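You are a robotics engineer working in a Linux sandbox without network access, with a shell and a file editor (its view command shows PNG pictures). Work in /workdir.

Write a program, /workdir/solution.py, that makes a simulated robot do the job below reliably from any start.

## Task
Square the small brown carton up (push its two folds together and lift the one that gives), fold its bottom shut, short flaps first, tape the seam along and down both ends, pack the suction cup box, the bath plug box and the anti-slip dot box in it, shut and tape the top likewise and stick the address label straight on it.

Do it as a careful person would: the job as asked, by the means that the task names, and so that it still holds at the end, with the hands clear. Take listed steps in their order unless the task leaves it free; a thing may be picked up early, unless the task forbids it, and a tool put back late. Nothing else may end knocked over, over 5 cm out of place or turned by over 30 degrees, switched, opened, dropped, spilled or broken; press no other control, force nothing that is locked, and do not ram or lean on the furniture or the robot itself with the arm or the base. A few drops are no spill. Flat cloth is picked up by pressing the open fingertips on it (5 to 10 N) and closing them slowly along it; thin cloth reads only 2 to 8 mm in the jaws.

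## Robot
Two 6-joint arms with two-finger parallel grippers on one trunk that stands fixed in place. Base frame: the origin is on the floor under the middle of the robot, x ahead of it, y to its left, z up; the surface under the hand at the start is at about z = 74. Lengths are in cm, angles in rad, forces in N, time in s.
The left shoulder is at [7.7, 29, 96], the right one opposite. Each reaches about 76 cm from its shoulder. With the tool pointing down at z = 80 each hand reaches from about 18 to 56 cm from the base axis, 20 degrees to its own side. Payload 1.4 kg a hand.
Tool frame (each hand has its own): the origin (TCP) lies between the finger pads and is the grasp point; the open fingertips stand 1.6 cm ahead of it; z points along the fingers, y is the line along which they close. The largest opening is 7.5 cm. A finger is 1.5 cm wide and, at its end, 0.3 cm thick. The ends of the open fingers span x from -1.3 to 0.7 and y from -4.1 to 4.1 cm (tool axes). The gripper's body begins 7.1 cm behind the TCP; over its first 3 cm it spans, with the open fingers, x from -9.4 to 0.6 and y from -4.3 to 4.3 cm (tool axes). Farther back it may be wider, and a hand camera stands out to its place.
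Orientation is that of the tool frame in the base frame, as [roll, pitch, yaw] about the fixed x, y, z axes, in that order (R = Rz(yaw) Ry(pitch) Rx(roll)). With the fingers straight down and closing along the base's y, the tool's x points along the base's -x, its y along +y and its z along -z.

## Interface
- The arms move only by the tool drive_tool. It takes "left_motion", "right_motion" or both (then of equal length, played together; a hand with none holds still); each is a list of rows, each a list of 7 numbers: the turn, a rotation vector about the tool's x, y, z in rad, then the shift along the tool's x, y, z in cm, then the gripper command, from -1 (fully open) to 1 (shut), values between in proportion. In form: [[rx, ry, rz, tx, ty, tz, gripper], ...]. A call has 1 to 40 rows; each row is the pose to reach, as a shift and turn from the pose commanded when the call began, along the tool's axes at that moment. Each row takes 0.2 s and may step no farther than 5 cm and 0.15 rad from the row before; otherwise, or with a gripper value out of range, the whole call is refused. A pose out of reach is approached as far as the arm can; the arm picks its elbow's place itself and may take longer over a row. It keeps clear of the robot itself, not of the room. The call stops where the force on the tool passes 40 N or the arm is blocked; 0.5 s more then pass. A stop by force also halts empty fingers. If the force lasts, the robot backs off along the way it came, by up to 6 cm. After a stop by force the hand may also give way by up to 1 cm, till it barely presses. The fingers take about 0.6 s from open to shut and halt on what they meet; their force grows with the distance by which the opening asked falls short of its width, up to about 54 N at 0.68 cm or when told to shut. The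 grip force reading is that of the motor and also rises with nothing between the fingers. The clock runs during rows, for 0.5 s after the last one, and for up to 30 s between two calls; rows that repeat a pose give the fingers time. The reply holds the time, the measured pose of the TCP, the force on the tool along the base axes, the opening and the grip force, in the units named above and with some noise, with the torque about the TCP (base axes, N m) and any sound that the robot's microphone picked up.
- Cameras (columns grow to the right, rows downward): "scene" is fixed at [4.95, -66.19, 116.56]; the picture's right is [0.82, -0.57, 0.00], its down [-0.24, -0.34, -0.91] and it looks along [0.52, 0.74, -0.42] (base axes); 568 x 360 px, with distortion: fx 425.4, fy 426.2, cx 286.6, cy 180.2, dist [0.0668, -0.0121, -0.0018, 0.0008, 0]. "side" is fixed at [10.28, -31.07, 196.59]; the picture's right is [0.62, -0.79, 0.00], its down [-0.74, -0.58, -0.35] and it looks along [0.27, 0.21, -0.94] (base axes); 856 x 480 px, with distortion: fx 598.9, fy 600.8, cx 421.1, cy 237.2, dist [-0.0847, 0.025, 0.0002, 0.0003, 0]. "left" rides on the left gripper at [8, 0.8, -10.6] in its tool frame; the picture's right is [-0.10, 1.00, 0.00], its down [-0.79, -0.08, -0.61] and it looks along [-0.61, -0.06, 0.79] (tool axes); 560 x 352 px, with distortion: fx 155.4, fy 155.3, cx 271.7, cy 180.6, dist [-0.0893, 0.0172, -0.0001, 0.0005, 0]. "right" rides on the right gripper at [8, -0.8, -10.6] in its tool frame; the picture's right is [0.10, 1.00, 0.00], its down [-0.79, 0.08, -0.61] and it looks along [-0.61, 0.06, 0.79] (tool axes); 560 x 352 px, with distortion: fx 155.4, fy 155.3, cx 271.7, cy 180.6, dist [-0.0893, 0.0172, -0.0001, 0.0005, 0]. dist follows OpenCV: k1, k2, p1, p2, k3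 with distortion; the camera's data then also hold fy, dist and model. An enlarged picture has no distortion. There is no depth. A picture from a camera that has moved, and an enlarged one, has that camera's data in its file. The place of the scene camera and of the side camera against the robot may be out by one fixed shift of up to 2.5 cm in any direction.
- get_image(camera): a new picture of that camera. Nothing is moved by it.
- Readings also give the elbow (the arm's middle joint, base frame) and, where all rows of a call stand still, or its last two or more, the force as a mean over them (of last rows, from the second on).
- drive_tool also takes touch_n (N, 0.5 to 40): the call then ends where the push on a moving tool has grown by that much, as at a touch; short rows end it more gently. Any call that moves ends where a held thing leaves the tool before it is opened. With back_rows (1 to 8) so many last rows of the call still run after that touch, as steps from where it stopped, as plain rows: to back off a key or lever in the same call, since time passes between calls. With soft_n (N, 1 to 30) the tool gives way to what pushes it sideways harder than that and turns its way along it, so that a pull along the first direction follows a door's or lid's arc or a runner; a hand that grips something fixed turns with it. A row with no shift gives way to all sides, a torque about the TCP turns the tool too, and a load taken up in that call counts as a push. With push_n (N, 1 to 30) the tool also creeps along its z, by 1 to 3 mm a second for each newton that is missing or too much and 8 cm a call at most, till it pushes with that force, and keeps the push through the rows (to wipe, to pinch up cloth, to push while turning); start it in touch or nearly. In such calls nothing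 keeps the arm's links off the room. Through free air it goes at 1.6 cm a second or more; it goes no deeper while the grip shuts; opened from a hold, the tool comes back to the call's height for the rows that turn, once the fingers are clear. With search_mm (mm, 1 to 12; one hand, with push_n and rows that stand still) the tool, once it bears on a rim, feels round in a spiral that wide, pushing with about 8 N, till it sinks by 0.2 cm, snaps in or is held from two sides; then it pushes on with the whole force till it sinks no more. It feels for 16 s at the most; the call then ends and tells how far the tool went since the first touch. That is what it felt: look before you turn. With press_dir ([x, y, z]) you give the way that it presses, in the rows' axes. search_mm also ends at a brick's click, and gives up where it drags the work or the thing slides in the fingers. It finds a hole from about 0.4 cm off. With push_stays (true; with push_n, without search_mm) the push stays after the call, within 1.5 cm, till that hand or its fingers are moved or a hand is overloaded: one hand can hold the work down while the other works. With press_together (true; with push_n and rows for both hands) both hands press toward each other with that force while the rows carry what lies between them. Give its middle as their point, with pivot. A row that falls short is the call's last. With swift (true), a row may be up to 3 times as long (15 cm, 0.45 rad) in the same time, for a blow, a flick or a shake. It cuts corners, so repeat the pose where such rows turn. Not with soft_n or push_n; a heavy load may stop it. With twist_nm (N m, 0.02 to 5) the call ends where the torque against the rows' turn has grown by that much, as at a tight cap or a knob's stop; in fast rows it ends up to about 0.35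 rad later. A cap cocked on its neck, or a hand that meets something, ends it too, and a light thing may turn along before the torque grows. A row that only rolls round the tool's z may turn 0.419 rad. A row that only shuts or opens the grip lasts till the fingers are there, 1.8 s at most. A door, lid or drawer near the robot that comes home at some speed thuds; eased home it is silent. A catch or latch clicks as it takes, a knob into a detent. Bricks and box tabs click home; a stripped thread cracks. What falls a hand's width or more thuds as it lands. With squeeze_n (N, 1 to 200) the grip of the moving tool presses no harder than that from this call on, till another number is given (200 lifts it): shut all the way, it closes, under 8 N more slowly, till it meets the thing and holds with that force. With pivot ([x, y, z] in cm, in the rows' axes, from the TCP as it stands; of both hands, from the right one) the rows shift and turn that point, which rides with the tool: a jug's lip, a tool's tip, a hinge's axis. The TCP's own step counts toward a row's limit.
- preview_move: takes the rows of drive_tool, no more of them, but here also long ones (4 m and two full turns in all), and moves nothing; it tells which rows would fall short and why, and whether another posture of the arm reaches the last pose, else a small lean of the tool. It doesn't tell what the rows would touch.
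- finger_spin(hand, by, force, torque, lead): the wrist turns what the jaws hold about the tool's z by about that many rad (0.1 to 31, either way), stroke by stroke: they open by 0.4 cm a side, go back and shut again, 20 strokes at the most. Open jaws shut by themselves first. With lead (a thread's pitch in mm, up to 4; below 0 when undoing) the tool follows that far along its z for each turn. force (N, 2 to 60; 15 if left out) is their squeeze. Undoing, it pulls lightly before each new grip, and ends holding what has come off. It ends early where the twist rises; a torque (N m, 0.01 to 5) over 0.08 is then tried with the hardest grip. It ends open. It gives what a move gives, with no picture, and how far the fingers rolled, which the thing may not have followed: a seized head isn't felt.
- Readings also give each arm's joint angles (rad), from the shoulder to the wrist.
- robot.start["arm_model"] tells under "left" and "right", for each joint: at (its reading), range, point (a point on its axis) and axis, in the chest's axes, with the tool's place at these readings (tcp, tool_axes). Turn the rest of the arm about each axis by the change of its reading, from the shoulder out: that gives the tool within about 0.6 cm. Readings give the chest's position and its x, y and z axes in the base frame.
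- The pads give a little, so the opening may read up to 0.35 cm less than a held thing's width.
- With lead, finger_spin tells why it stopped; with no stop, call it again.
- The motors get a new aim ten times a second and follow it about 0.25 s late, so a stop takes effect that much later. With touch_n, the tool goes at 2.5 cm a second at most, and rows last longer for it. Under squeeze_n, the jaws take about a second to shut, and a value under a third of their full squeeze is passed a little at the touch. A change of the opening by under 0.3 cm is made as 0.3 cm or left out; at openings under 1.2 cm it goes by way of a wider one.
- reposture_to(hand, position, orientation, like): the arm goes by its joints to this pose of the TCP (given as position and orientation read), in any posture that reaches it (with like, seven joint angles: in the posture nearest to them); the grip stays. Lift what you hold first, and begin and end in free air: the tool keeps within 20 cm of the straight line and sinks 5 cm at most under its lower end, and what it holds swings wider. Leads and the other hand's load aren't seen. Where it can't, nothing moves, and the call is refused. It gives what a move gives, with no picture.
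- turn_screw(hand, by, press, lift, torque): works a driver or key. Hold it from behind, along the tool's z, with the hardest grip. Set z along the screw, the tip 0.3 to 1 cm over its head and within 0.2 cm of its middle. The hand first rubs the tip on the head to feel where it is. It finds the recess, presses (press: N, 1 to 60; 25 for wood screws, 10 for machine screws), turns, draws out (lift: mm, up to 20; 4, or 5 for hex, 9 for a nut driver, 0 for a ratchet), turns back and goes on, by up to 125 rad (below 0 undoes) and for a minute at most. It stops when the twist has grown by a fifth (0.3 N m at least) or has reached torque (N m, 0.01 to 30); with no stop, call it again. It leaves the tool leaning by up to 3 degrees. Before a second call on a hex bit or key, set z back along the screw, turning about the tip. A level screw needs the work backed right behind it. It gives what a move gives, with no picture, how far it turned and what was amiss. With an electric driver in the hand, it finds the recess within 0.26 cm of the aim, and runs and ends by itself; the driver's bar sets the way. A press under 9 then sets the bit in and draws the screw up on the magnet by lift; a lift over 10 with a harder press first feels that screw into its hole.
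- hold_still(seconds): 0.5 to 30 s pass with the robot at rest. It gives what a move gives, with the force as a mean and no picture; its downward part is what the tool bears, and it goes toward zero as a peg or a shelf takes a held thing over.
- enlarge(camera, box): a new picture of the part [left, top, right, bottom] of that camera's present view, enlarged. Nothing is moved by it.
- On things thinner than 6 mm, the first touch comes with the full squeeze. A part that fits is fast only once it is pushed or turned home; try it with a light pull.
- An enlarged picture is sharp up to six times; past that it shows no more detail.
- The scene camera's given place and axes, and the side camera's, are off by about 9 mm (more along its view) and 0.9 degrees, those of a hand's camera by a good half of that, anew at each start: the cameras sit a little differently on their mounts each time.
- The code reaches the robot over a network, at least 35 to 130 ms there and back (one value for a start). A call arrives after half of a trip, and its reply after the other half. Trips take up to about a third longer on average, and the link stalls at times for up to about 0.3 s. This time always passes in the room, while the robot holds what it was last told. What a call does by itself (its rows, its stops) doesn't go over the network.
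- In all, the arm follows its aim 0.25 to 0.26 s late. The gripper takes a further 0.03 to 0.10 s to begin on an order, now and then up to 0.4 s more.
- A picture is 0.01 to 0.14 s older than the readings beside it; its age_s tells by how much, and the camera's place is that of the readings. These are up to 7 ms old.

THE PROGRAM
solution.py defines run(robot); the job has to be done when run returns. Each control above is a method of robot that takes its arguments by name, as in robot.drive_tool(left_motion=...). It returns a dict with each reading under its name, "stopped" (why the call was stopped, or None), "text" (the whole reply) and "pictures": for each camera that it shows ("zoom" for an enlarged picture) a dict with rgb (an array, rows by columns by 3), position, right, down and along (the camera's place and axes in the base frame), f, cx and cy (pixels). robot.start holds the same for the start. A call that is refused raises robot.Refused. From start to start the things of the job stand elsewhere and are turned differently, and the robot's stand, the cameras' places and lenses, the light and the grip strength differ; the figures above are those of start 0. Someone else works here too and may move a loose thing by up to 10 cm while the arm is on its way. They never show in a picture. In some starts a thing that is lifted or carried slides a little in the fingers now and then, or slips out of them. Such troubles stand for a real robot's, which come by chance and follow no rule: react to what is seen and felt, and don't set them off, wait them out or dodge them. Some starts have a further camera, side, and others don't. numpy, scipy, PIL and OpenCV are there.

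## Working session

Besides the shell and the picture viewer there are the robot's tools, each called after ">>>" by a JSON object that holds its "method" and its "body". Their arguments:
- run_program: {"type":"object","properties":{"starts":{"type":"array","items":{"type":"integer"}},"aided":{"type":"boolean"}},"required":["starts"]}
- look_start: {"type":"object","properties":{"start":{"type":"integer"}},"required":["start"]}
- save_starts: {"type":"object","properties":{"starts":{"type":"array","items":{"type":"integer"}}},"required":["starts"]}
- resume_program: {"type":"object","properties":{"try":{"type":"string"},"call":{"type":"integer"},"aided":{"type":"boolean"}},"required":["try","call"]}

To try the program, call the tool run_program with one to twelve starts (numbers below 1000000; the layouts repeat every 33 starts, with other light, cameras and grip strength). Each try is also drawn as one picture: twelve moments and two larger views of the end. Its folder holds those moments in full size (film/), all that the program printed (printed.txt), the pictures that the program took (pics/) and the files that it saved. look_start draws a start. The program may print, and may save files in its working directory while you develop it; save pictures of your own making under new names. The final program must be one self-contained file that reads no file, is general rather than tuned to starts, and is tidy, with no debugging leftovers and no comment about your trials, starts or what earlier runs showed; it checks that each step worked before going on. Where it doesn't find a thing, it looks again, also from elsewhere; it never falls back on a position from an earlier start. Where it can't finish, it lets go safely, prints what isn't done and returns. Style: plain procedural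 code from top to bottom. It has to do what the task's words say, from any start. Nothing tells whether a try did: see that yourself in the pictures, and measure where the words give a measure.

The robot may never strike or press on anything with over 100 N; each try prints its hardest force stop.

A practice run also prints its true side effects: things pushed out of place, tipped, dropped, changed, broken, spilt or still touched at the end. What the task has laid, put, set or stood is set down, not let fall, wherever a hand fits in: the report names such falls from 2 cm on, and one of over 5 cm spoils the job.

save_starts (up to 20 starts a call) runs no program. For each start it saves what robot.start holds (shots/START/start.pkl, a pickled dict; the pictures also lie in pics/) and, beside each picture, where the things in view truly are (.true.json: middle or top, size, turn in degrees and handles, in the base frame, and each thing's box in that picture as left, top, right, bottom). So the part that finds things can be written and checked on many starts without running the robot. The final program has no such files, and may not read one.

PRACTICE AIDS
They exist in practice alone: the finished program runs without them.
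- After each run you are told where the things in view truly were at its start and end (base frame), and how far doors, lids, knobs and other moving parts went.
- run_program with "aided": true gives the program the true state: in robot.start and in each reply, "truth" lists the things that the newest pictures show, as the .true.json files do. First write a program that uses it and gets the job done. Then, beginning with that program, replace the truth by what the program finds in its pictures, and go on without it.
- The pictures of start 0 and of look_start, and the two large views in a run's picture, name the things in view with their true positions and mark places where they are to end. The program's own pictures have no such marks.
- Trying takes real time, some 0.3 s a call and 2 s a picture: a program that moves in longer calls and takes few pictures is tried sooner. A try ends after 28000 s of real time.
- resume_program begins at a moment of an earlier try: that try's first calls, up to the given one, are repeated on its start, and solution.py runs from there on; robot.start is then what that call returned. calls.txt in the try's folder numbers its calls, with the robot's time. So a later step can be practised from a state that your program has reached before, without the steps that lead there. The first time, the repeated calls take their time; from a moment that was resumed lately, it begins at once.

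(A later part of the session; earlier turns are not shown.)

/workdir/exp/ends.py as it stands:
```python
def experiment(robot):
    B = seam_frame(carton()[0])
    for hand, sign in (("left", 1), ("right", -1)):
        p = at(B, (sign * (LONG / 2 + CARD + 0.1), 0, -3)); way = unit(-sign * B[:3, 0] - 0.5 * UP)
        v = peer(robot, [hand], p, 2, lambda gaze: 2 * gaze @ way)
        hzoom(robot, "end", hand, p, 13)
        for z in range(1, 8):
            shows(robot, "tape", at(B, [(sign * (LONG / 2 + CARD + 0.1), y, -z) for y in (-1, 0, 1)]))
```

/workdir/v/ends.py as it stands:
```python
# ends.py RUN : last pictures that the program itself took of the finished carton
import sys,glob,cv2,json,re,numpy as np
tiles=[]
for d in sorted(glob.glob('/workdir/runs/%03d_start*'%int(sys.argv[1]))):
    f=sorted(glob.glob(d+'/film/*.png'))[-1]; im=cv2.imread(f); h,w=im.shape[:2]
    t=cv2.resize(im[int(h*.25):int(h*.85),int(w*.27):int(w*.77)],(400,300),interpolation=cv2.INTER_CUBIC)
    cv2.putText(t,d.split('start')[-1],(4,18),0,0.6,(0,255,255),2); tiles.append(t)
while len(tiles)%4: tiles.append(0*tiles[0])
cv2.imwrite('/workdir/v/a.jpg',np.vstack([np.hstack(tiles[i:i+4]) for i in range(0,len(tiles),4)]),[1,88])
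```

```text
truly, at the start (base frame, cm): small brown carton middle [47.3, -4.9, 74.2], turned -99.0 degrees; suction cup box middle [38.0, 22.9, 75.8], turned 35.0 degrees; small brown carton inside top [42.9, -4.2, 81.8], turned -99.0 degrees; bath plug box middle [54.8, 29.9, 75.5], turned -126.0 degrees; anti-slip dot box middle [34.6, 39.7, 75.3], turned 34.0 degrees; address label middle [67.3, 22.6, 81.5], turned -103.0 degrees; small brown carton front bottom flap middle [38.5, -3.5, 74.2], turned to 0.0 degrees (shut 90.0, open 0.0); small brown carton left bottom flap middle [39.4, -0.1, 74.8], turned to 0.0 degrees (shut 90.0, open 0.0); small brown carton back bottom flap middle [36.2, -18.3, 75.1], turned to 0.0 degrees (shut 90.0, open 0.0); small brown carton left wall middle [47.8, -1.4, 74.8], turned to 2.0 degrees (shut 90.0, open 0.0); small brown carton back wall middle [45.0, -19.7, 75.1], turned to 178.0 degrees (shut 90.0, open 0.0); small brown carton left top flap middle [56.2, -2.7, 74.8], turned to 0.0 degrees (shut 90.0, open 0.0); small brown carton front top flap middle [56.1, -6.2, 74.2], turned to 0.0 degrees (shut 90.0, open 0.0); door lever middle [11.4, 57.2, 102.1], turned to -0.0 degrees (shut 0.0, open 40.0); small brown carton back top flap middle [53.7, -21.0, 75.1], turned to 0.0 degrees (shut 90.0, open 0.0); label feeder middle [70.5, 21.9, 77.7], turned -103.0 degrees
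truly, at the end (base frame, cm): small brown carton middle [43.2, -3.6, 79.2], turned -44.0 degrees; address label middle [36.1, -11.3, 84.5], turned -134.0 degrees; small brown carton back top flap middle [35.6, -12.3, 84.3], turned to 90.3 degrees (shut 90.0, open 0.0); small brown carton back wall middle [33.0, -15.1, 79.2], turned to 92.6 degrees (shut 90.0, open 0.0); small brown carton right top flap middle [43.3, -14.6, 83.9], turned to 90.0 degrees (shut 90.0, open 0.0); small brown carton right wall middle [46.1, -17.1, 79.2], turned to 87.4 degrees (shut 90.0, open 0.0); door lever middle [11.4, 57.2, 102.1], turned to -0.0 degrees (shut 0.0, open 40.0); small brown carton front top flap middle [40.5, -6.3, 84.3], turned to 90.2 degrees (shut 90.0, open 0.0); small brown carton left top flap middle [32.9, -4.1, 83.9], turned to 90.0 degrees (shut 90.0, open 0.0); small brown carton left wall middle [30.0, -1.6, 79.2], turned to 87.4 degrees (shut 90.0, open 0.0); blue tape gun middle [58.1, -40.9, 76.9], turned -1.0 degrees
truly, parts that move: small brown carton front bottom flap turns from 90 (shut) to 0 (open) degrees: 0 at the start, -4.6 to 90.6 on the way, 90 at the end; small brown carton left bottom flap turns from 90 (shut) to 0 (open) degrees: 0 at the start, 0 to 163.3 on the way, 89.9 at the end; small brown carton back bottom flap turns from 90 (shut) to 0 (open) degrees: 0 at the start, -7.7 to 90.6 on the way, 90 at the end; small brown carton left wall turns from 90 (shut) to 0 (open) degrees: 2 at the start, 2 to 135 on the way, 87.4 at the end; small brown carton back wall turns from 90 (shut) to 0 (open) degrees: 178 at the start, 45 to 178 on the way, 92.6 at the end; small brown carton left top flap turns from 90 (shut) to 0 (open) degrees: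 0 at the start, 0 to 149.2 on the way, 90 at the end; small brown carton front top flap turns from 90 (shut) to 0 (open) degrees: 0 at the start, -8.2 to 90.3 on the way, 90.2 at the end; door lever turns from 0 (shut) to 40 (open) degrees: -0 at the start, -0 to -0 on the way, -0 at the end
Could not pack the anti-slip dot box: the left hand finds no free way.
The carton is packed, taped and labelled.

start 434: the program ran to its end; ended at 542 s after 192 calls; force stops 0; side effects: none; picture: runs/103_start434/film.png
truly, at the start (base frame, cm): suction cup box middle [28.8, 26.1, 75.8], turned 138.0 degrees; small brown carton inside top [47.0, 23.1, 81.8], turned -63.0 degrees; bath plug box middle [34.3, 36.9, 75.5], turned 14.0 degrees; anti-slip dot box middle [22.4, 60.5, 75.3], turned -77.0 degrees; address label middle [44.4, 48.9, 81.5], turned -30.0 degrees; spare tape roll middle [29.6, 73.2, 76.4], turned -134.0 degrees; small brown carton back bottom flap middle [49.8, 7.7, 75.1], turned to 0.0 degrees (shut 90.0, open 0.0); small brown carton right bottom flap middle [51.8, 4.8, 74.4], turned to -0.0 degrees (shut 90.0, open 0.0); label feeder middle [46.0, 51.8, 77.7], turned -30.0 degrees; small brown carton front bottom flap middle [43.1, 21.1, 74.2], turned to 0.0 degrees (shut 90.0, open 0.0); small brown carton left bottom flap middle [41.8, 24.4, 74.8], turned to 0.0 degrees (shut 90.0, open 0.0); spare tape roll middle [43.1, 71.2, 76.4], turned -134.0 degrees; small brown carton back wall middle [57.7, 11.7, 75.1], turned to 178.0 degrees (shut 90.0, open 0.0); small brown carton right wall middle [59.3, 8.6, 74.4], turned to 2.0 degrees (shut 90.0, open 0.0); small brown carton left wall middle [49.4, 28.2, 74.8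], turned to 2.0 degrees (shut 90.0, open 0.0)
truly, at the end (base frame, cm): small brown carton middle [44.5, 24.1, 74.2], turned -75.0 degrees; suction cup box middle [27.8, 33.3, 75.8], turned -123.0 degrees; small brown carton inside top [40.2, 22.9, 81.8], turned -75.0 degrees; bath plug box middle [39.9, 40.0, 75.5], turned 15.0 degrees; anti-slip dot box middle [22.4, 60.5, 75.3], turned -77.0 degrees; address label middle [44.4, 48.9, 81.5], turned -30.0 degrees; small brown carton left bottom flap middle [34.7, 27.9, 80.1], turned to 1.5 degrees (shut 90.0, open 0.0); small brown carton left wall middle [42.9, 30.1, 80.2], turned to 49.4 degrees (shut 90.0, open 0.0); small brown carton back bottom flap middle [38.4, 12.4, 85.9], turned to 0.0 degrees (shut 90.0, open 0.0); small brown carton front bottom flap middle [35.9, 21.8, 74.2], turned to 0.0 degrees (shut 90.0, open 0.0); small brown carton back wall middle [46.9, 14.6, 85.9], turned to 130.6 degrees (shut 90.0, open 0.0); small brown carton left top flap middle [51.1, 32.3, 80.2], turned to 0.0 degrees (shut 90.0, open 0.0); label feeder middle [46.0, 51.8, 77.7], turned -30.0 degrees; small brown carton back top flap middle [55.5, 16.9, 85.9], turned to 0.0 degrees (shut 90.0, open 0.0); small brown carton right bottom flap middle [40.3, 6.4, 79.9], turned to -0.0 degrees (shut 90.0, open 0.0); small brown carton front top flap middle [53.1, 26.3, 74.2], turned to 0.0 degrees (shut 90.0, open 0.0)
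truly, parts that move: small brown carton back bottom flap turns from 90 (shut) to 0 (open) degrees: 0 at the start, 0 to 0 on the way, 0 at the end; small brown carton right bottom flap turns from 90 (shut) to 0 (open) degrees: -0 at the start, -0 to -0 on the way, -0 at the end; small brown carton front bottom flap turns from 90 (shut) to 0 (open) degrees: 0 at the start, 0 to 0.6 on the way, 0 at the end; small brown carton left bottom flap turns from 90 (shut) to 0 (open) degrees: 0 at the start, 0 to 1.7 on the way, 1.5 at the end; small brown carton back wall turns from 90 (shut) to 0 (open) degrees: 178 at the start, 75.4 to 178 on the way, 130.6 at the end; small brown carton right wall turns from 90 (shut) to 0 (open) degrees: 2 at the start, 2 to 104.6 on the way, 49.5 at the end; small brown carton left wall turns from 90 (shut) to 0 (open) degrees: 2 at the start, 2 to 104.6 on the way, 49.4 at the end; small brown carton left top flap turns from 90 (shut) to 0 (open) degrees: 0 at the start, 0 to 0 on the way, 0 at the end
Could not square the carton up: the carton does not give.
Could not square the carton up: the carton does not give.
Could not square the carton up: the carton does not give.
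Could not square the carton up: the carton does not give.
Could not square the carton up: the carton does not give.
Could not square the carton up: the carton does not give.
Not done: square the carton up; fold the short bottom flaps; fold the long bottom flaps; tape the bottom; turn the carton over; pack the bath plug box; pack the suction cup box; pack the anti-slip dot box; fold the short top flaps; fold the long top flaps; tape the top; put the tape gun back; take the label; stick the label on; take the hands clear.

start 435: the program ran to its end; ended at 979 s after 560 calls; force stops 0; side effects: none; picture: runs/103_start435/film.png
truly, at the start (base frame, cm): suction cup box middle [27.3, 21.3, 75.8], turned -141.0 degrees; small brown carton inside top [40.8, -1.4, 81.8], turned -83.0 degrees; bath plug box middle [32.0, 32.1, 75.5], turned 3.0 degrees; anti-slip dot box middle [45.2, 37.6, 75.3], turned 112.0 degrees; address label middle [55.5, 21.9, 81.5], turned -83.0 degrees; small brown carton left bottom flap middle [36.4, 1.6, 74.8], turned to 0.0 degrees (shut 90.0, open 0.0); small brown carton front bottom flap middle [36.4, -1.9, 74.2], turned to 0.0 degrees (shut 90.0, open 0.0); small brown carton back bottom flap middle [38.1, -16.8, 75.1], turned to 0.0 degrees (shut 90.0, open 0.0); small brown carton left wall middle [44.8, 2.6, 74.8], turned to 2.0 degrees (shut 90.0, open 0.0); small brown carton right bottom flap middle [38.9, -20.2, 74.4], turned to -0.0 degrees (shut 90.0, open 0.0); small brown carton back wall middle [46.9, -15.8, 75.1], turned to 178.0 degrees (shut 90.0, open 0.0); small brown carton left top flap middle [53.3, 3.6, 74.8], turned to 0.0 degrees (shut 90.0, open 0.0); small brown carton right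 wall middle [47.3, -19.3, 74.4], turned to 2.0 degrees (shut 90.0, open 0.0); small brown carton front top flap middle [54.0, 0.1, 74.2], turned to 0.0 degrees (shut 90.0, open 0.0); label feeder middle [58.8, 22.3, 77.7], turned -83.0 degrees; small brown carton back top flap middle [55.7, -14.8, 75.1], turned to 0.0 degrees (shut 90.0, open 0.0)
truly, at the end (base frame, cm): small brown carton middle [43.9, -1.3, 79.2], turned -37.0 degrees; address label middle [38.0, -10.2, 84.5], turned -126.0 degrees; small brown carton back top flap middle [37.5, -10.9, 84.3], turned to 90.2 degrees (shut 90.0, open 0.0); small brown carton back wall middle [35.2, -14.0, 79.2], turned to 92.6 degrees (shut 90.0, open 0.0); small brown carton right top flap middle [45.3, -12.2, 83.9], turned to 89.9 degrees (shut 90.0, open 0.0); blue tape gun middle [48.9, -43.0, 76.9], turned 17.0 degrees; small brown carton right wall middle [48.5, -14.4, 79.2], turned to 87.4 degrees (shut 90.0, open 0.0); small brown carton left top flap middle [33.7, -3.1, 83.9], turned to 89.9 degrees (shut 90.0, open 0.0); small brown carton front top flap middle [41.6, -4.4, 84.3], turned to 90.2 degrees (shut 90.0, open 0.0); label feeder middle [58.8, 22.3, 77.7], turned -83.0 degrees; small brown carton left wall middle [30.6, -0.9, 79.2], turned to 87.4 degrees (shut 90.0, open 0.0); spare tape roll middle [56.7, 48.2, 76.4], turned -173.0 degrees; spare tape roll middle [65.9, 38.2, 76.4], turned -173.0 degrees
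truly, parts that move: small brown carton left bottom flap turns from 90 (shut) to 0 (open) degrees: 0 at the start, 0 to 164.3 on the way, 89.8 at the end; small brown carton front bottom flap turns from 90 (shut) to 0 (open) degrees: 0 at the start, -3.2 to 90.4 on the way, 90.2 at the end; small brown carton back bottom flap turns from 90 (shut) to 0 (open) degrees: 0 at the start, -8.2 to 90.4 on the way, 90 at the end; small brown carton left wall turns from 90 (shut) to 0 (open) degrees: 2 at the start, 2 to 135 on the way, 87.4 at the end; small brown carton right bottom flap turns from 90 (shut) to 0 (open) degrees: -0 at the start, -1.2 to 162.5 on the way, 89.8 at the end; small brown carton back wall turns from 90 (shut) to 0 (open) degrees: 178 at the start, 45 to 178 on the way, 92.6 at the end; small brown carton left top flap turns from 90 (shut) to 0 (open) degrees: 0 at the start, 0 to 149.7 on the way, 89.9 at the end; small brown carton right wall turns from 90 (shut) to 0 (open) degrees: 2 at the start, 2 to 135 on the way, 87.4 at the end
The carton is packed, taped and labelled.

start 436: the program ran to its end; ended at 1042 s after 603 calls; force stops 0; side effects: none; picture: runs/103_start436/film.png
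truly, at the start (base frame, cm): suction cup box middle [58.8, 19.8, 75.8], turned 174.0 degrees; small brown carton inside top [43.3, -15.8, 81.8], turned -96.0 degrees; bath plug box middle [53.3, 7.2, 75.5], turned 154.0 degrees; anti-slip dot box middle [41.0, 26.1, 75.3], turned -57.0 degrees; address label middle [62.8, 3.6, 81.5], turned -96.0 degrees; small brown carton back bottom flap middle [37.2, -30.2, 75.1], turned to 0.0 degrees (shut 90.0, open 0.0); small brown carton front bottom flap middle [38.9, -15.3, 74.2], turned to 0.0 degrees (shut 90.0, open 0.0); small brown carton back wall middle [46.0, -31.2, 75.1], turned to 178.0 degrees (shut 90.0, open 0.0); small brown carton left bottom flap middle [39.7, -11.8, 74.8], turned to 0.0 degrees (shut 90.0, open 0.0); small brown carton right bottom flap middle [37.2, -33.7, 74.4], turned to -0.0 degrees (shut 90.0, open 0.0); small brown carton left wall middle [48.1, -12.8, 74.8], turned to 2.0 degrees (shut 90.0, open 0.0); small brown carton right wall middle [45.6, -34.7, 74.4], turned to 2.0 degrees (shut 90.0, open 0.0); small brown carton back top flap middle [54.8, -32.2, 75.1], turned to 0.0 degrees (shut 90.0, open 0.0); small brown carton front top flap middle [56.5, -17.3, 74.2], turned to 0.0 degrees (shut 90.0, open 0.0); small brown carton left top flap middle [56.5, -13.8, 74.8], turned to 0.0 degrees (shut 90.0, open 0.0); small brown carton right top flap middle [54.0, -35.6, 74.4], turned to -0.0 degrees (shut 90.0, open 0.0)
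truly, at the end (base frame, cm): small brown carton middle [43.8, -1.3, 79.2], turned -38.0 degrees; address label middle [37.6, -9.4, 84.5], turned -126.0 degrees; door lever middle [17.4, 46.2, 102.1], turned to -0.0 degrees (shut 0.0, open 40.0); small brown carton back top flap middle [37.2, -10.8, 84.3], turned to 90.2 degrees (shut 90.0, open 0.0); small brown carton back wall middle [34.9, -13.8, 79.2], turned to 92.6 degrees (shut 90.0, open 0.0); small brown carton right top flap middle [45.1, -12.2, 83.9], turned to 89.9 degrees (shut 90.0, open 0.0); small brown carton right wall middle [48.2, -14.4, 79.2], turned to 87.4 degrees (shut 90.0, open 0.0); small brown carton left top flap middle [33.6, -2.9, 83.9], turned to 89.9 degrees (shut 90.0, open 0.0); small brown carton left wall middle [30.5, -0.7, 79.2], turned to 87.4 degrees (shut 90.0, open 0.0); small brown carton front top flap middle [41.5, -4.3, 84.3], turned to 90.2 degrees (shut 90.0, open 0.0); blue tape gun middle [42.1, -58.0, 76.9], turned 4.0 degrees; leaflet middle [69.2, -29.3, 87.3], turned -97.0 degrees
truly, parts that move: small brown carton back bottom flap turns from 90 (shut) to 0 (open) degrees: 0 at the start, -9.1 to 90.6 on the way, 90 at the end; small brown carton front bottom flap turns from 90 (shut) to 0 (open) degrees: 0 at the start, -3.9 to 90.6 on the way, 90.2 at the end; small brown carton back wall turns from 90 (shut) to 0 (open) degrees: 178 at the start, 45 to 178 on the way, 92.6 at the end; small brown carton left bottom flap turns from 90 (shut) to 0 (open) degrees: 0 at the start, 0 to 163.6 on the way, 89.9 at the end; small brown carton right bottom flap turns from 90 (shut) to 0 (open) degrees: -0 at the start, -0 to 165.4 on the way, 89.9 at the end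; small brown carton left wall turns from 90 (shut) to 0 (open) degrees: 2 at the start, 2 to 135 on the way, 87.4 at the end; small brown carton right wall turns from 90 (shut) to 0 (open) degrees: 2 at the start, 2 to 135 on the way, 87.4 at the end; small brown carton back top flap turns from 90 (shut) to 0 (open) degrees: 0 at the start, -1.3 to 90.3 on the way, 90.2 at the end
The carton is packed, taped and labelled.

start 437: the program ran to its end; ended at 1014 s after 591 calls; force stops 0; side effects: none; picture: runs/103_start437/film.png
truly, at the start (base frame, cm): small brown carton middle [47.7, -6.8, 74.2], turned -93.0 degrees; suction cup box middle [43.9, 37.2, 75.8], turned 104.0 degrees; small brown carton inside top [43.2, -6.5, 81.8], turned -93.0 degrees; bath plug box middle [33.0, 13.1, 75.5], turned -102.0 degrees; anti-slip dot box middle [48.4, 16.9, 75.3], turned -138.0 degrees; address label middle [61.8, 13.9, 81.5], turned -93.0 degrees; small brown carton back bottom flap middle [37.9, -21.2, 75.1], turned to 0.0 degrees (shut 90.0, open 0.0); small brown carton front bottom flap middle [38.8, -6.3, 74.2], turned to 0.0 degrees (shut 90.0, open 0.0); small brown carton left bottom flap middle [39.4, -2.8, 74.8], turned to 0.0 degrees (shut 90.0, open 0.0); small brown carton right bottom flap middle [38.1, -24.7, 74.4], turned to -0.0 degrees (shut 90.0, open 0.0); small brown carton back wall middle [46.8, -21.8, 75.1], turned to 178.0 degrees (shut 90.0, open 0.0); small brown carton left wall middle [47.9, -3.3, 74.8], turned to 2.0 degrees (shut 90.0, open 0.0); small brown carton right wall middle [46.6, -25.3, 74.4], turned to 2.0 degrees (shut 90.0, open 0.0); small brown carton back top flap middle [55.7,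 -22.3, 75.1], turned to 0.0 degrees (shut 90.0, open 0.0); small brown carton front top flap middle [56.6, -7.3, 74.2], turned to 0.0 degrees (shut 90.0, open 0.0); small brown carton left top flap middle [56.4, -3.8, 74.8], turned to 0.0 degrees (shut 90.0, open 0.0)
truly, at the end (base frame, cm): small brown carton middle [46.3, -3.3, 79.2], turned -49.0 degrees; address label middle [38.5, -10.1, 84.5], turned -138.0 degrees; door lever middle [14.2, 54.0, 102.1], turned to -0.0 degrees (shut 0.0, open 40.0); small brown carton back top flap middle [37.8, -11.2, 84.3], turned to 90.3 degrees (shut 90.0, open 0.0); small brown carton back wall middle [34.9, -13.7, 79.2], turned to 91.6 degrees (shut 90.0, open 0.0); small brown carton right top flap middle [45.4, -14.1, 83.9], turned to 89.9 degrees (shut 90.0, open 0.0); small brown carton right wall middle [47.9, -16.9, 79.2], turned to 88.4 degrees (shut 90.0, open 0.0); blue tape gun middle [44.2, -48.7, 76.9], turned 6.0 degrees; small brown carton front top flap middle [43.4, -5.8, 84.3], turned to 90.2 degrees (shut 90.0, open 0.0); small brown carton back bottom flap middle [37.8, -11.2, 74.2], turned to 90.0 degrees (shut 90.0, open 0.0); small brown carton left top flap middle [35.8, -2.9, 83.9], turned to 89.9 degrees (shut 90.0, open 0.0); small brown carton left wall middle [33.2, -0.1, 79.2], turned to 88.4 degrees (shut 90.0, open 0.0); spare tape roll middle [67.5, 39.6, 76.4], turned 177.0 degrees
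truly, parts that move: small brown carton back bottom flap turns from 90 (shut) to 0 (open) degrees: 0 at the start, -7.5 to 90.6 on the way, 90 at the end; small brown carton front bottom flap turns from 90 (shut) to 0 (open) degrees: 0 at the start, -2.6 to 90.6 on the way, 90.2 at the end; small brown carton left bottom flap turns from 90 (shut) to 0 (open) degrees: 0 at the start, 0 to 163.9 on the way, 90 at the end; small brown carton right bottom flap turns from 90 (shut) to 0 (open) degrees: -0 at the start, -1.4 to 164 on the way, 89.9 at the end; small brown carton back wall turns from 90 (shut) to 0 (open) degrees: 178 at the start, 45 to 178 on the way, 91.6 at the end; small brown carton left wall turns from 90 (shut) to 0 (open) degrees: 2 at the start, 2 to 135 on the way, 88.4 at the end; small brown carton right wall turns from 90 (shut) to 0 (open) degrees: 2 at the start, 2 to 135 on the way, 88.4 at the end; small brown carton back top flap turns from 90 (shut) to 0 (open) degrees: 0 at the start, -7.4 to 90.3 on the way, 90.3 at the end
The carton is packed, taped and labelled.

start 438: the program ran to its end; ended at 1187 s after 640 calls; force stops 0; side effects: none; picture: runs/103_start438/film.png
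truly, at the start (base frame, cm): suction cup box middle [45.0, 19.0, 75.8], turned -6.0 degrees; small brown carton inside top [47.8, 0.1, 81.8], turned -100.0 degrees; bath plug box middle [62.5, 26.6, 75.5], turned 174.0 degrees; anti-slip dot box middle [47.3, 42.9, 75.3], turned -18.0 degrees; address label middle [71.2, 27.9, 81.5], turned -86.0 degrees; small brown carton back bottom flap middle [40.9, -13.9, 75.1], turned to 0.0 degrees (shut 90.0, open 0.0); small brown carton front bottom flap middle [43.5, 0.9, 74.2], turned to 0.0 degrees (shut 90.0, open 0.0); small brown carton left bottom flap middle [44.5, 4.2, 74.8], turned to 0.0 degrees (shut 90.0, open 0.0); small brown carton right bottom flap middle [40.7, -17.4, 74.4], turned to -0.0 degrees (shut 90.0, open 0.0); small brown carton back wall middle [49.7, -15.4, 75.1], turned to 178.0 degrees (shut 90.0, open 0.0); small brown carton left wall middle [52.8, 2.8, 74.8], turned to 2.0 degrees (shut 90.0, open 0.0); small brown carton right wall middle [49.1, -18.9, 74.4], turned to 2.0 degrees (shut 90.0, open 0.0); small brown carton back top flap middle [58.4, -17.0, 75.1], turned to 0.0 degrees (shut 90.0, open 0.0); small brown carton front top flap middle [61.0, -2.2, 74.2], turned to 0.0 degrees (shut 90.0, open 0.0); small brown carton left top flap middle [61.2, 1.3, 74.8], turned to 0.0 degrees (shut 90.0, open 0.0); small brown carton right top flap middle [57.4, -20.3, 74.4], turned to -0.0 degrees (shut 90.0, open 0.0)
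truly, at the end (base frame, cm): small brown carton middle [49.4, 6.5, 79.2], turned -32.0 degrees; address label middle [44.0, -2.3, 84.5], turned -121.0 degrees; door lever middle [15.1, 57.7, 102.1], turned to -0.0 degrees (shut 0.0, open 40.0); small brown carton left top flap middle [39.3, 3.8, 83.9], turned to 90.0 degrees (shut 90.0, open 0.0); small brown carton left wall middle [36.0, 5.7, 79.2], turned to 88.4 degrees (shut 90.0, open 0.0); small brown carton back wall middle [41.7, -6.8, 79.2], turned to 91.6 degrees (shut 90.0, open 0.0); small brown carton back top flap middle [43.7, -3.6, 84.3], turned to 90.3 degrees (shut 90.0, open 0.0); small brown carton front top flap middle [47.4, 3.2, 84.3], turned to 90.2 degrees (shut 90.0, open 0.0); small brown carton right top flap middle [51.8, -4.1, 83.9], turned to 90.0 degrees (shut 90.0, open 0.0); blue tape gun middle [59.7, -39.8, 76.9], turned 2.0 degrees; small brown carton right wall middle [55.1, -6.1, 79.2], turned to 88.4 degrees (shut 90.0, open 0.0)
truly, parts that move: small brown carton back bottom flap turns from 90 (shut) to 0 (open) degrees: 0 at the start, -7.2 to 90.5 on the way, 90 at the end; small brown carton front bottom flap turns from 90 (shut) to 0 (open) degrees: 0 at the start, -3.6 to 90.5 on the way, 90 at the end; small brown carton left bottom flap turns from 90 (shut) to 0 (open) degrees: 0 at the start, 0 to 163.9 on the way, 89.9 at the end; small brown carton right bottom flap turns from 90 (shut) to 0 (open) degrees: -0 at the start, -0 to 162.9 on the way, 89.8 at the end; small brown carton back wall turns from 90 (shut) to 0 (open) degrees: 178 at the start, 45 to 178 on the way, 91.6 at the end; small brown carton left wall turns from 90 (shut) to 0 (open) degrees: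 2 at the start, 2 to 135 on the way, 88.4 at the end; small brown carton right wall turns from 90 (shut) to 0 (open) degrees: 2 at the start, 2 to 135 on the way, 88.4 at the end; small brown carton back top flap turns from 90 (shut) to 0 (open) degrees: 0 at the start, -0.9 to 90.3 on the way, 90.3 at the end
Could not square the carton up: the suction cup box slipped from the fingers.
Could not pack the suction cup box: the suction cup box slipped from the fingers.
The carton is packed, taped and labelled.

start 439: the program ran to its end; ended at 1055 s after 588 calls; force stops 0; side effects: none; picture: runs/103_start439/film.png
truly, at the start (base frame, cm): small brown carton middle [49.4, -4.5, 74.2], turned -79.0 degrees; suction cup box middle [48.2, 16.7, 75.8], turned 176.0 degrees; small brown carton inside top [45.0, -5.4, 81.8], turned -79.0 degrees; bath plug box middle [48.3, 35.4, 75.5], turned 170.0 degrees; anti-slip dot box middle [37.8, 32.3, 75.3], turned 71.0 degrees; address label middle [67.3, 17.4, 81.5], turned -116.0 degrees; small brown carton left bottom flap middle [40.4, -2.8, 74.8], turned to 0.0 degrees (shut 90.0, open 0.0); small brown carton front bottom flap middle [40.7, -6.3, 74.2], turned to 0.0 degrees (shut 90.0, open 0.0); small brown carton left wall middle [48.7, -1.1, 74.8], turned to 2.0 degrees (shut 90.0, open 0.0); small brown carton back bottom flap middle [43.7, -21.0, 75.1], turned to 0.0 degrees (shut 90.0, open 0.0); small brown carton right bottom flap middle [44.7, -24.4, 74.4], turned to -0.0 degrees (shut 90.0, open 0.0); door lever middle [17.3, 54.4, 102.1], turned to -0.0 degrees (shut 0.0, open 40.0); small brown carton back wall middle [52.4, -19.2, 75.1], turned to 178.0 degrees (shut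 90.0, open 0.0); small brown carton left top flap middle [57.0, 0.6, 74.8], turned to 0.0 degrees (shut 90.0, open 0.0); small brown carton front top flap middle [58.1, -2.8, 74.2], turned to 0.0 degrees (shut 90.0, open 0.0); small brown carton right wall middle [53.1, -22.7, 74.4], turned to 2.0 degrees (shut 90.0, open 0.0)
truly, at the end (base frame, cm): small brown carton middle [47.2, -2.6, 79.2], turned -43.0 degrees; address label middle [40.0, -10.7, 84.5], turned -133.0 degrees; door lever middle [17.3, 54.4, 102.1], turned to -0.0 degrees (shut 0.0, open 40.0); small brown carton back top flap middle [39.5, -11.3, 84.3], turned to 90.2 degrees (shut 90.0, open 0.0); small brown carton back wall middle [36.9, -14.1, 79.2], turned to 91.3 degrees (shut 90.0, open 0.0); small brown carton right top flap middle [47.4, -13.4, 83.9], turned to 89.9 degrees (shut 90.0, open 0.0); small brown carton right wall middle [50.2, -16.0, 79.2], turned to 88.7 degrees (shut 90.0, open 0.0); blue tape gun middle [49.3, -46.3, 76.9], turned 5.0 degrees; small brown carton left top flap middle [36.7, -3.3, 83.9], turned to 89.9 degrees (shut 90.0, open 0.0); small brown carton back bottom flap middle [39.5, -11.3, 74.2], turned to 90.0 degrees (shut 90.0, open 0.0); small brown carton front top flap middle [44.6, -5.4, 84.3], turned to 90.2 degrees (shut 90.0, open 0.0); small brown carton left wall middle [33.8, -0.8, 79.2], turned to 88.7 degrees (shut 90.0, open 0.0)
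truly, parts that move: small brown carton left bottom flap turns from 90 (shut) to 0 (open) degrees: 0 at the start, 0 to 164.6 on the way, 90 at the end; small brown carton front bottom flap turns from 90 (shut) to 0 (open) degrees: 0 at the start, -3.2 to 90.5 on the way, 90.2 at the end; small brown carton left wall turns from 90 (shut) to 0 (open) degrees: 2 at the start, 2 to 135 on the way, 88.7 at the end; small brown carton back bottom flap turns from 90 (shut) to 0 (open) degrees: 0 at the start, -8.1 to 90.5 on the way, 90 at the end; small brown carton right bottom flap turns from 90 (shut) to 0 (open) degrees: -0 at the start, -0 to 166.1 on the way, 89.9 at the end; door lever turns from 0 (shut) to 40 (open) degrees: -0 at the start, -0 to -0 on the way, -0 at the end; small brown carton back wall turns from 90 (shut) to 0 (open) degrees: 178 at the start, 45 to 178 on the way, 91.3 at the end; small brown carton left top flap turns from 90 (shut) to 0 (open) degrees: 0 at the start, 0 to 149.4 on the way, 89.9 at the end
The carton is packed, taped and labelled.

start 440: the program ran to its end; ended at 2580 s after 1406 calls; force stops 0; side effects: none; picture: runs/103_start440/film.png
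truly, at the start (base frame, cm): small brown carton middle [38.3, -19.3, 74.2], turned -151.0 degrees; suction cup box middle [46.7, 2.6, 75.8], turned -143.0 degrees; small brown carton inside top [36.2, -15.4, 81.8], turned -151.0 degrees; bath plug box middle [57.1, -7.0, 75.5], turned -61.0 degrees; anti-slip dot box middle [60.4, 8.6, 75.3], turned 169.0 degrees; address label middle [64.3, -14.4, 81.5], turned -137.0 degrees; small brown carton left wall middle [41.4, -17.7, 74.8], turned to 2.0 degrees (shut 90.0, open 0.0); small brown carton front top flap middle [42.6, -27.1, 74.2], turned to 0.0 degrees (shut 90.0, open 0.0); small brown carton back wall middle [25.2, -26.5, 75.1], turned to 178.0 degrees (shut 90.0, open 0.0); small brown carton left top flap middle [45.5, -25.1, 74.8], turned to 0.0 degrees (shut 90.0, open 0.0); small brown carton back top flap middle [29.5, -34.3, 75.1], turned to 0.0 degrees (shut 90.0, open 0.0); small brown carton front bottom flap middle [34.1, -11.6, 74.2], turned to 0.0 degrees (shut 90.0, open 0.0); small brown carton left bottom flap middle [37.3, -10.2, 74.8], turned to 0.0 degrees (shut 90.0, open 0.0); small brown carton back bottom flap middle [20.9, -18.8, 75.1], turned to 0.0 degrees (shut 90.0, open 0.0); leaflet middle [50.9, -46.9, 87.3], turned -136.0 degrees; label feeder middle [66.6, -16.8, 77.7], turned -137.0 degrees
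truly, at the end (base frame, cm): small brown carton middle [46.5, -3.2, 79.2], turned -43.0 degrees; address label middle [39.4, -11.4, 84.5], turned -132.0 degrees; small brown carton back top flap middle [38.8, -11.8, 84.3], turned to 90.2 degrees (shut 90.0, open 0.0); small brown carton back wall middle [36.2, -14.6, 79.2], turned to 91.3 degrees (shut 90.0, open 0.0); door lever middle [55.4, 44.2, 102.1], turned to -0.0 degrees (shut 0.0, open 40.0); small brown carton right top flap middle [46.7, -14.0, 83.9], turned to 89.9 degrees (shut 90.0, open 0.0); leaflet middle [51.0, -48.2, 87.3], turned -134.0 degrees; door middle [34.7, 64.3, 99.9], turned to 0.0 degrees (shut 0.0, open 100.0); small brown carton right wall middle [49.5, -16.5, 79.2], turned to 88.7 degrees (shut 90.0, open 0.0); small brown carton left top flap middle [36.0, -3.8, 83.9], turned to 89.9 degrees (shut 90.0, open 0.0); small brown carton front top flap middle [43.9, -5.9, 84.3], turned to 90.2 degrees (shut 90.0, open 0.0); small brown carton left wall middle [33.2, -1.2, 79.2], turned to 88.7 degrees (shut 90.0, open 0.0); blue tape gun middle [15.5, -59.6, 76.9], turned -45.0 degrees
truly, parts that move: small brown carton left wall turns from 90 (shut) to 0 (open) degrees: 2 at the start, 2 to 135 on the way, 88.7 at the end; small brown carton front top flap turns from 90 (shut) to 0 (open) degrees: 0 at the start, -6.9 to 90.3 on the way, 90.2 at the end; small brown carton back wall turns from 90 (shut) to 0 (open) degrees: 178 at the start, 45 to 178 on the way, 91.3 at the end; small brown carton left top flap turns from 90 (shut) to 0 (open) degrees: 0 at the start, 0 to 149.2 on the way, 89.9 at the end; small brown carton back top flap turns from 90 (shut) to 0 (open) degrees: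 0 at the start, -1.5 to 90.3 on the way, 90.2 at the end; small brown carton front bottom flap turns from 90 (shut) to 0 (open) degrees: 0 at the start, -4.4 to 90.6 on the way, 90.2 at the end; small brown carton left bottom flap turns from 90 (shut) to 0 (open) degrees: 0 at the start, 0 to 164.3 on the way, 89.9 at the end; small brown carton back bottom flap turns from 90 (shut) to 0 (open) degrees: 0 at the start, -7.3 to 90.5 on the way, 90.2 at the end
Could not tape the bottom: the tape does not catch.
Could not tape the bottom: the tape does not hold the seam.
Could not tape the bottom: the tape does not hold the seam.
Could not tape the bottom: the tape does not hold the seam.
Could not tape the bottom: the tape does not hold the seam.
Could not pack the anti-slip dot box: the left hand finds no free way.
Could not get clear: the left hand was stopped on its way.
Could not tape the top: the tape does not hold the seam.
Could not tape the top: the tape does not hold the seam.
Could not tape the top: the tape does not hold the seam.
Could not tape the top: the tape does not hold the seam.
Could not tape the top: the tape does not hold the seam.
The carton is packed, taped and labelled.

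start 441: the program ran to its end; ended at 1040 s after 584 calls; force stops 1, the hardest at 40 N; side effects: none; picture: runs/103_start441/film.png
truly, at the start (base frame, cm): small brown carton middle [36.7, -10.3, 74.2], turned -78.0 degrees; suction cup box middle [26.0, 9.9, 75.8], turned -158.0 degrees; small brown carton inside top [32.3, -11.2, 81.8], turned -78.0 degrees; bath plug box middle [39.6, 11.7, 75.5], turned -171.0 degrees; anti-slip dot box middle [30.6, 29.5, 75.3], turned 61.0 degrees; address label middle [47.5, 18.5, 81.5], turned -77.0 degrees; small brown carton left bottom flap middle [27.7, -8.6, 74.8], turned to 0.0 degrees (shut 90.0, open 0.0); small brown carton front bottom flap middle [28.0, -12.1, 74.2], turned to 0.0 degrees (shut 90.0, open 0.0); small brown carton left wall middle [36.0, -6.8, 74.8], turned to 2.0 degrees (shut 90.0, open 0.0); label feeder middle [50.8, 19.3, 77.7], turned -77.0 degrees; small brown carton left top flap middle [44.3, -5.1, 74.8], turned to 0.0 degrees (shut 90.0, open 0.0); small brown carton back bottom flap middle [31.2, -26.8, 75.1], turned to 0.0 degrees (shut 90.0, open 0.0); small brown carton front top flap middle [45.4, -8.4, 74.2], turned to 0.0 degrees (shut 90.0, open 0.0); small brown carton back wall middle [39.9, -24.9, 75.1], turned to 178.0 degrees (shut 90.0, open 0.0); small brown carton right bottom flap middle [32.3, -30.1, 74.4], turned to -0.0 degrees (shut 90.0, open 0.0); small brown carton right wall middle [40.6, -28.4, 74.4], turned to 2.0 degrees (shut 90.0, open 0.0)
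truly, at the end (base frame, cm): small brown carton middle [43.0, -4.2, 79.2], turned -43.0 degrees; address label middle [36.0, -11.9, 84.5], turned -132.0 degrees; small brown carton back top flap middle [35.4, -12.9, 84.3], turned to 90.3 degrees (shut 90.0, open 0.0); small brown carton back wall middle [32.9, -15.7, 79.2], turned to 91.5 degrees (shut 90.0, open 0.0); small brown carton right top flap middle [43.3, -15.0, 83.9], turned to 90.0 degrees (shut 90.0, open 0.0); small brown carton right wall middle [46.1, -17.6, 79.2], turned to 88.5 degrees (shut 90.0, open 0.0); small brown carton front top flap middle [40.4, -7.0, 84.3], turned to 90.2 degrees (shut 90.0, open 0.0); blue tape gun middle [43.1, -50.7, 76.9], turned 13.0 degrees; small brown carton left top flap middle [32.6, -4.9, 83.9], turned to 90.0 degrees (shut 90.0, open 0.0); label feeder middle [50.8, 19.3, 77.7], turned -77.0 degrees; spare tape roll middle [53.9, 42.8, 76.4], turned -174.0 degrees; door lever middle [-1.1, 48.1, 102.1], turned to -0.0 degrees (shut 0.0, open 40.0); small brown carton left wall middle [29.7, -2.4, 79.2], turned to 88.5 degrees (shut 90.0, open 0.0); spare tape roll middle [63.0, 32.7, 76.4], turned -174.0 degrees; leaflet middle [66.3, -14.9, 87.3], turned -85.0 degrees
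truly, parts that move: small brown carton left bottom flap turns from 90 (shut) to 0 (open) degrees: 0 at the start, 0 to 164.7 on the way, 89.9 at the end; small brown carton front bottom flap turns from 90 (shut) to 0 (open) degrees: 0 at the start, -3.5 to 90.5 on the way, 90 at the end; small brown carton left wall turns from 90 (shut) to 0 (open) degrees: 2 at the start, 2 to 135 on the way, 88.5 at the end; small brown carton left top flap turns from 90 (shut) to 0 (open) degrees: 0 at the start, 0 to 149.4 on the way, 90 at the end; small brown carton back bottom flap turns from 90 (shut) to 0 (open) degrees: 0 at the start, -17.4 to 90.6 on the way, 90 at the end; small brown carton front top flap turns from 90 (shut) to 0 (open) degrees: 0 at the start, -15 to 90.3 on the way, 90.2 at the end; small brown carton back wall turns from 90 (shut) to 0 (open) degrees: 178 at the start, 45 to 178 on the way, 91.5 at the end; small brown carton right bottom flap turns from 90 (shut) to 0 (open) degrees: -0 at the start, -0.1 to 166.5 on the way, 89.9 at the end
Could not square the carton up: the hands were stopped on the folds.
The carton is packed, taped and labelled.
```

```bash
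cd /workdir && python v/ends.py 103; cmp solution.py old/final_103.py && echo same
```

```text
same
```

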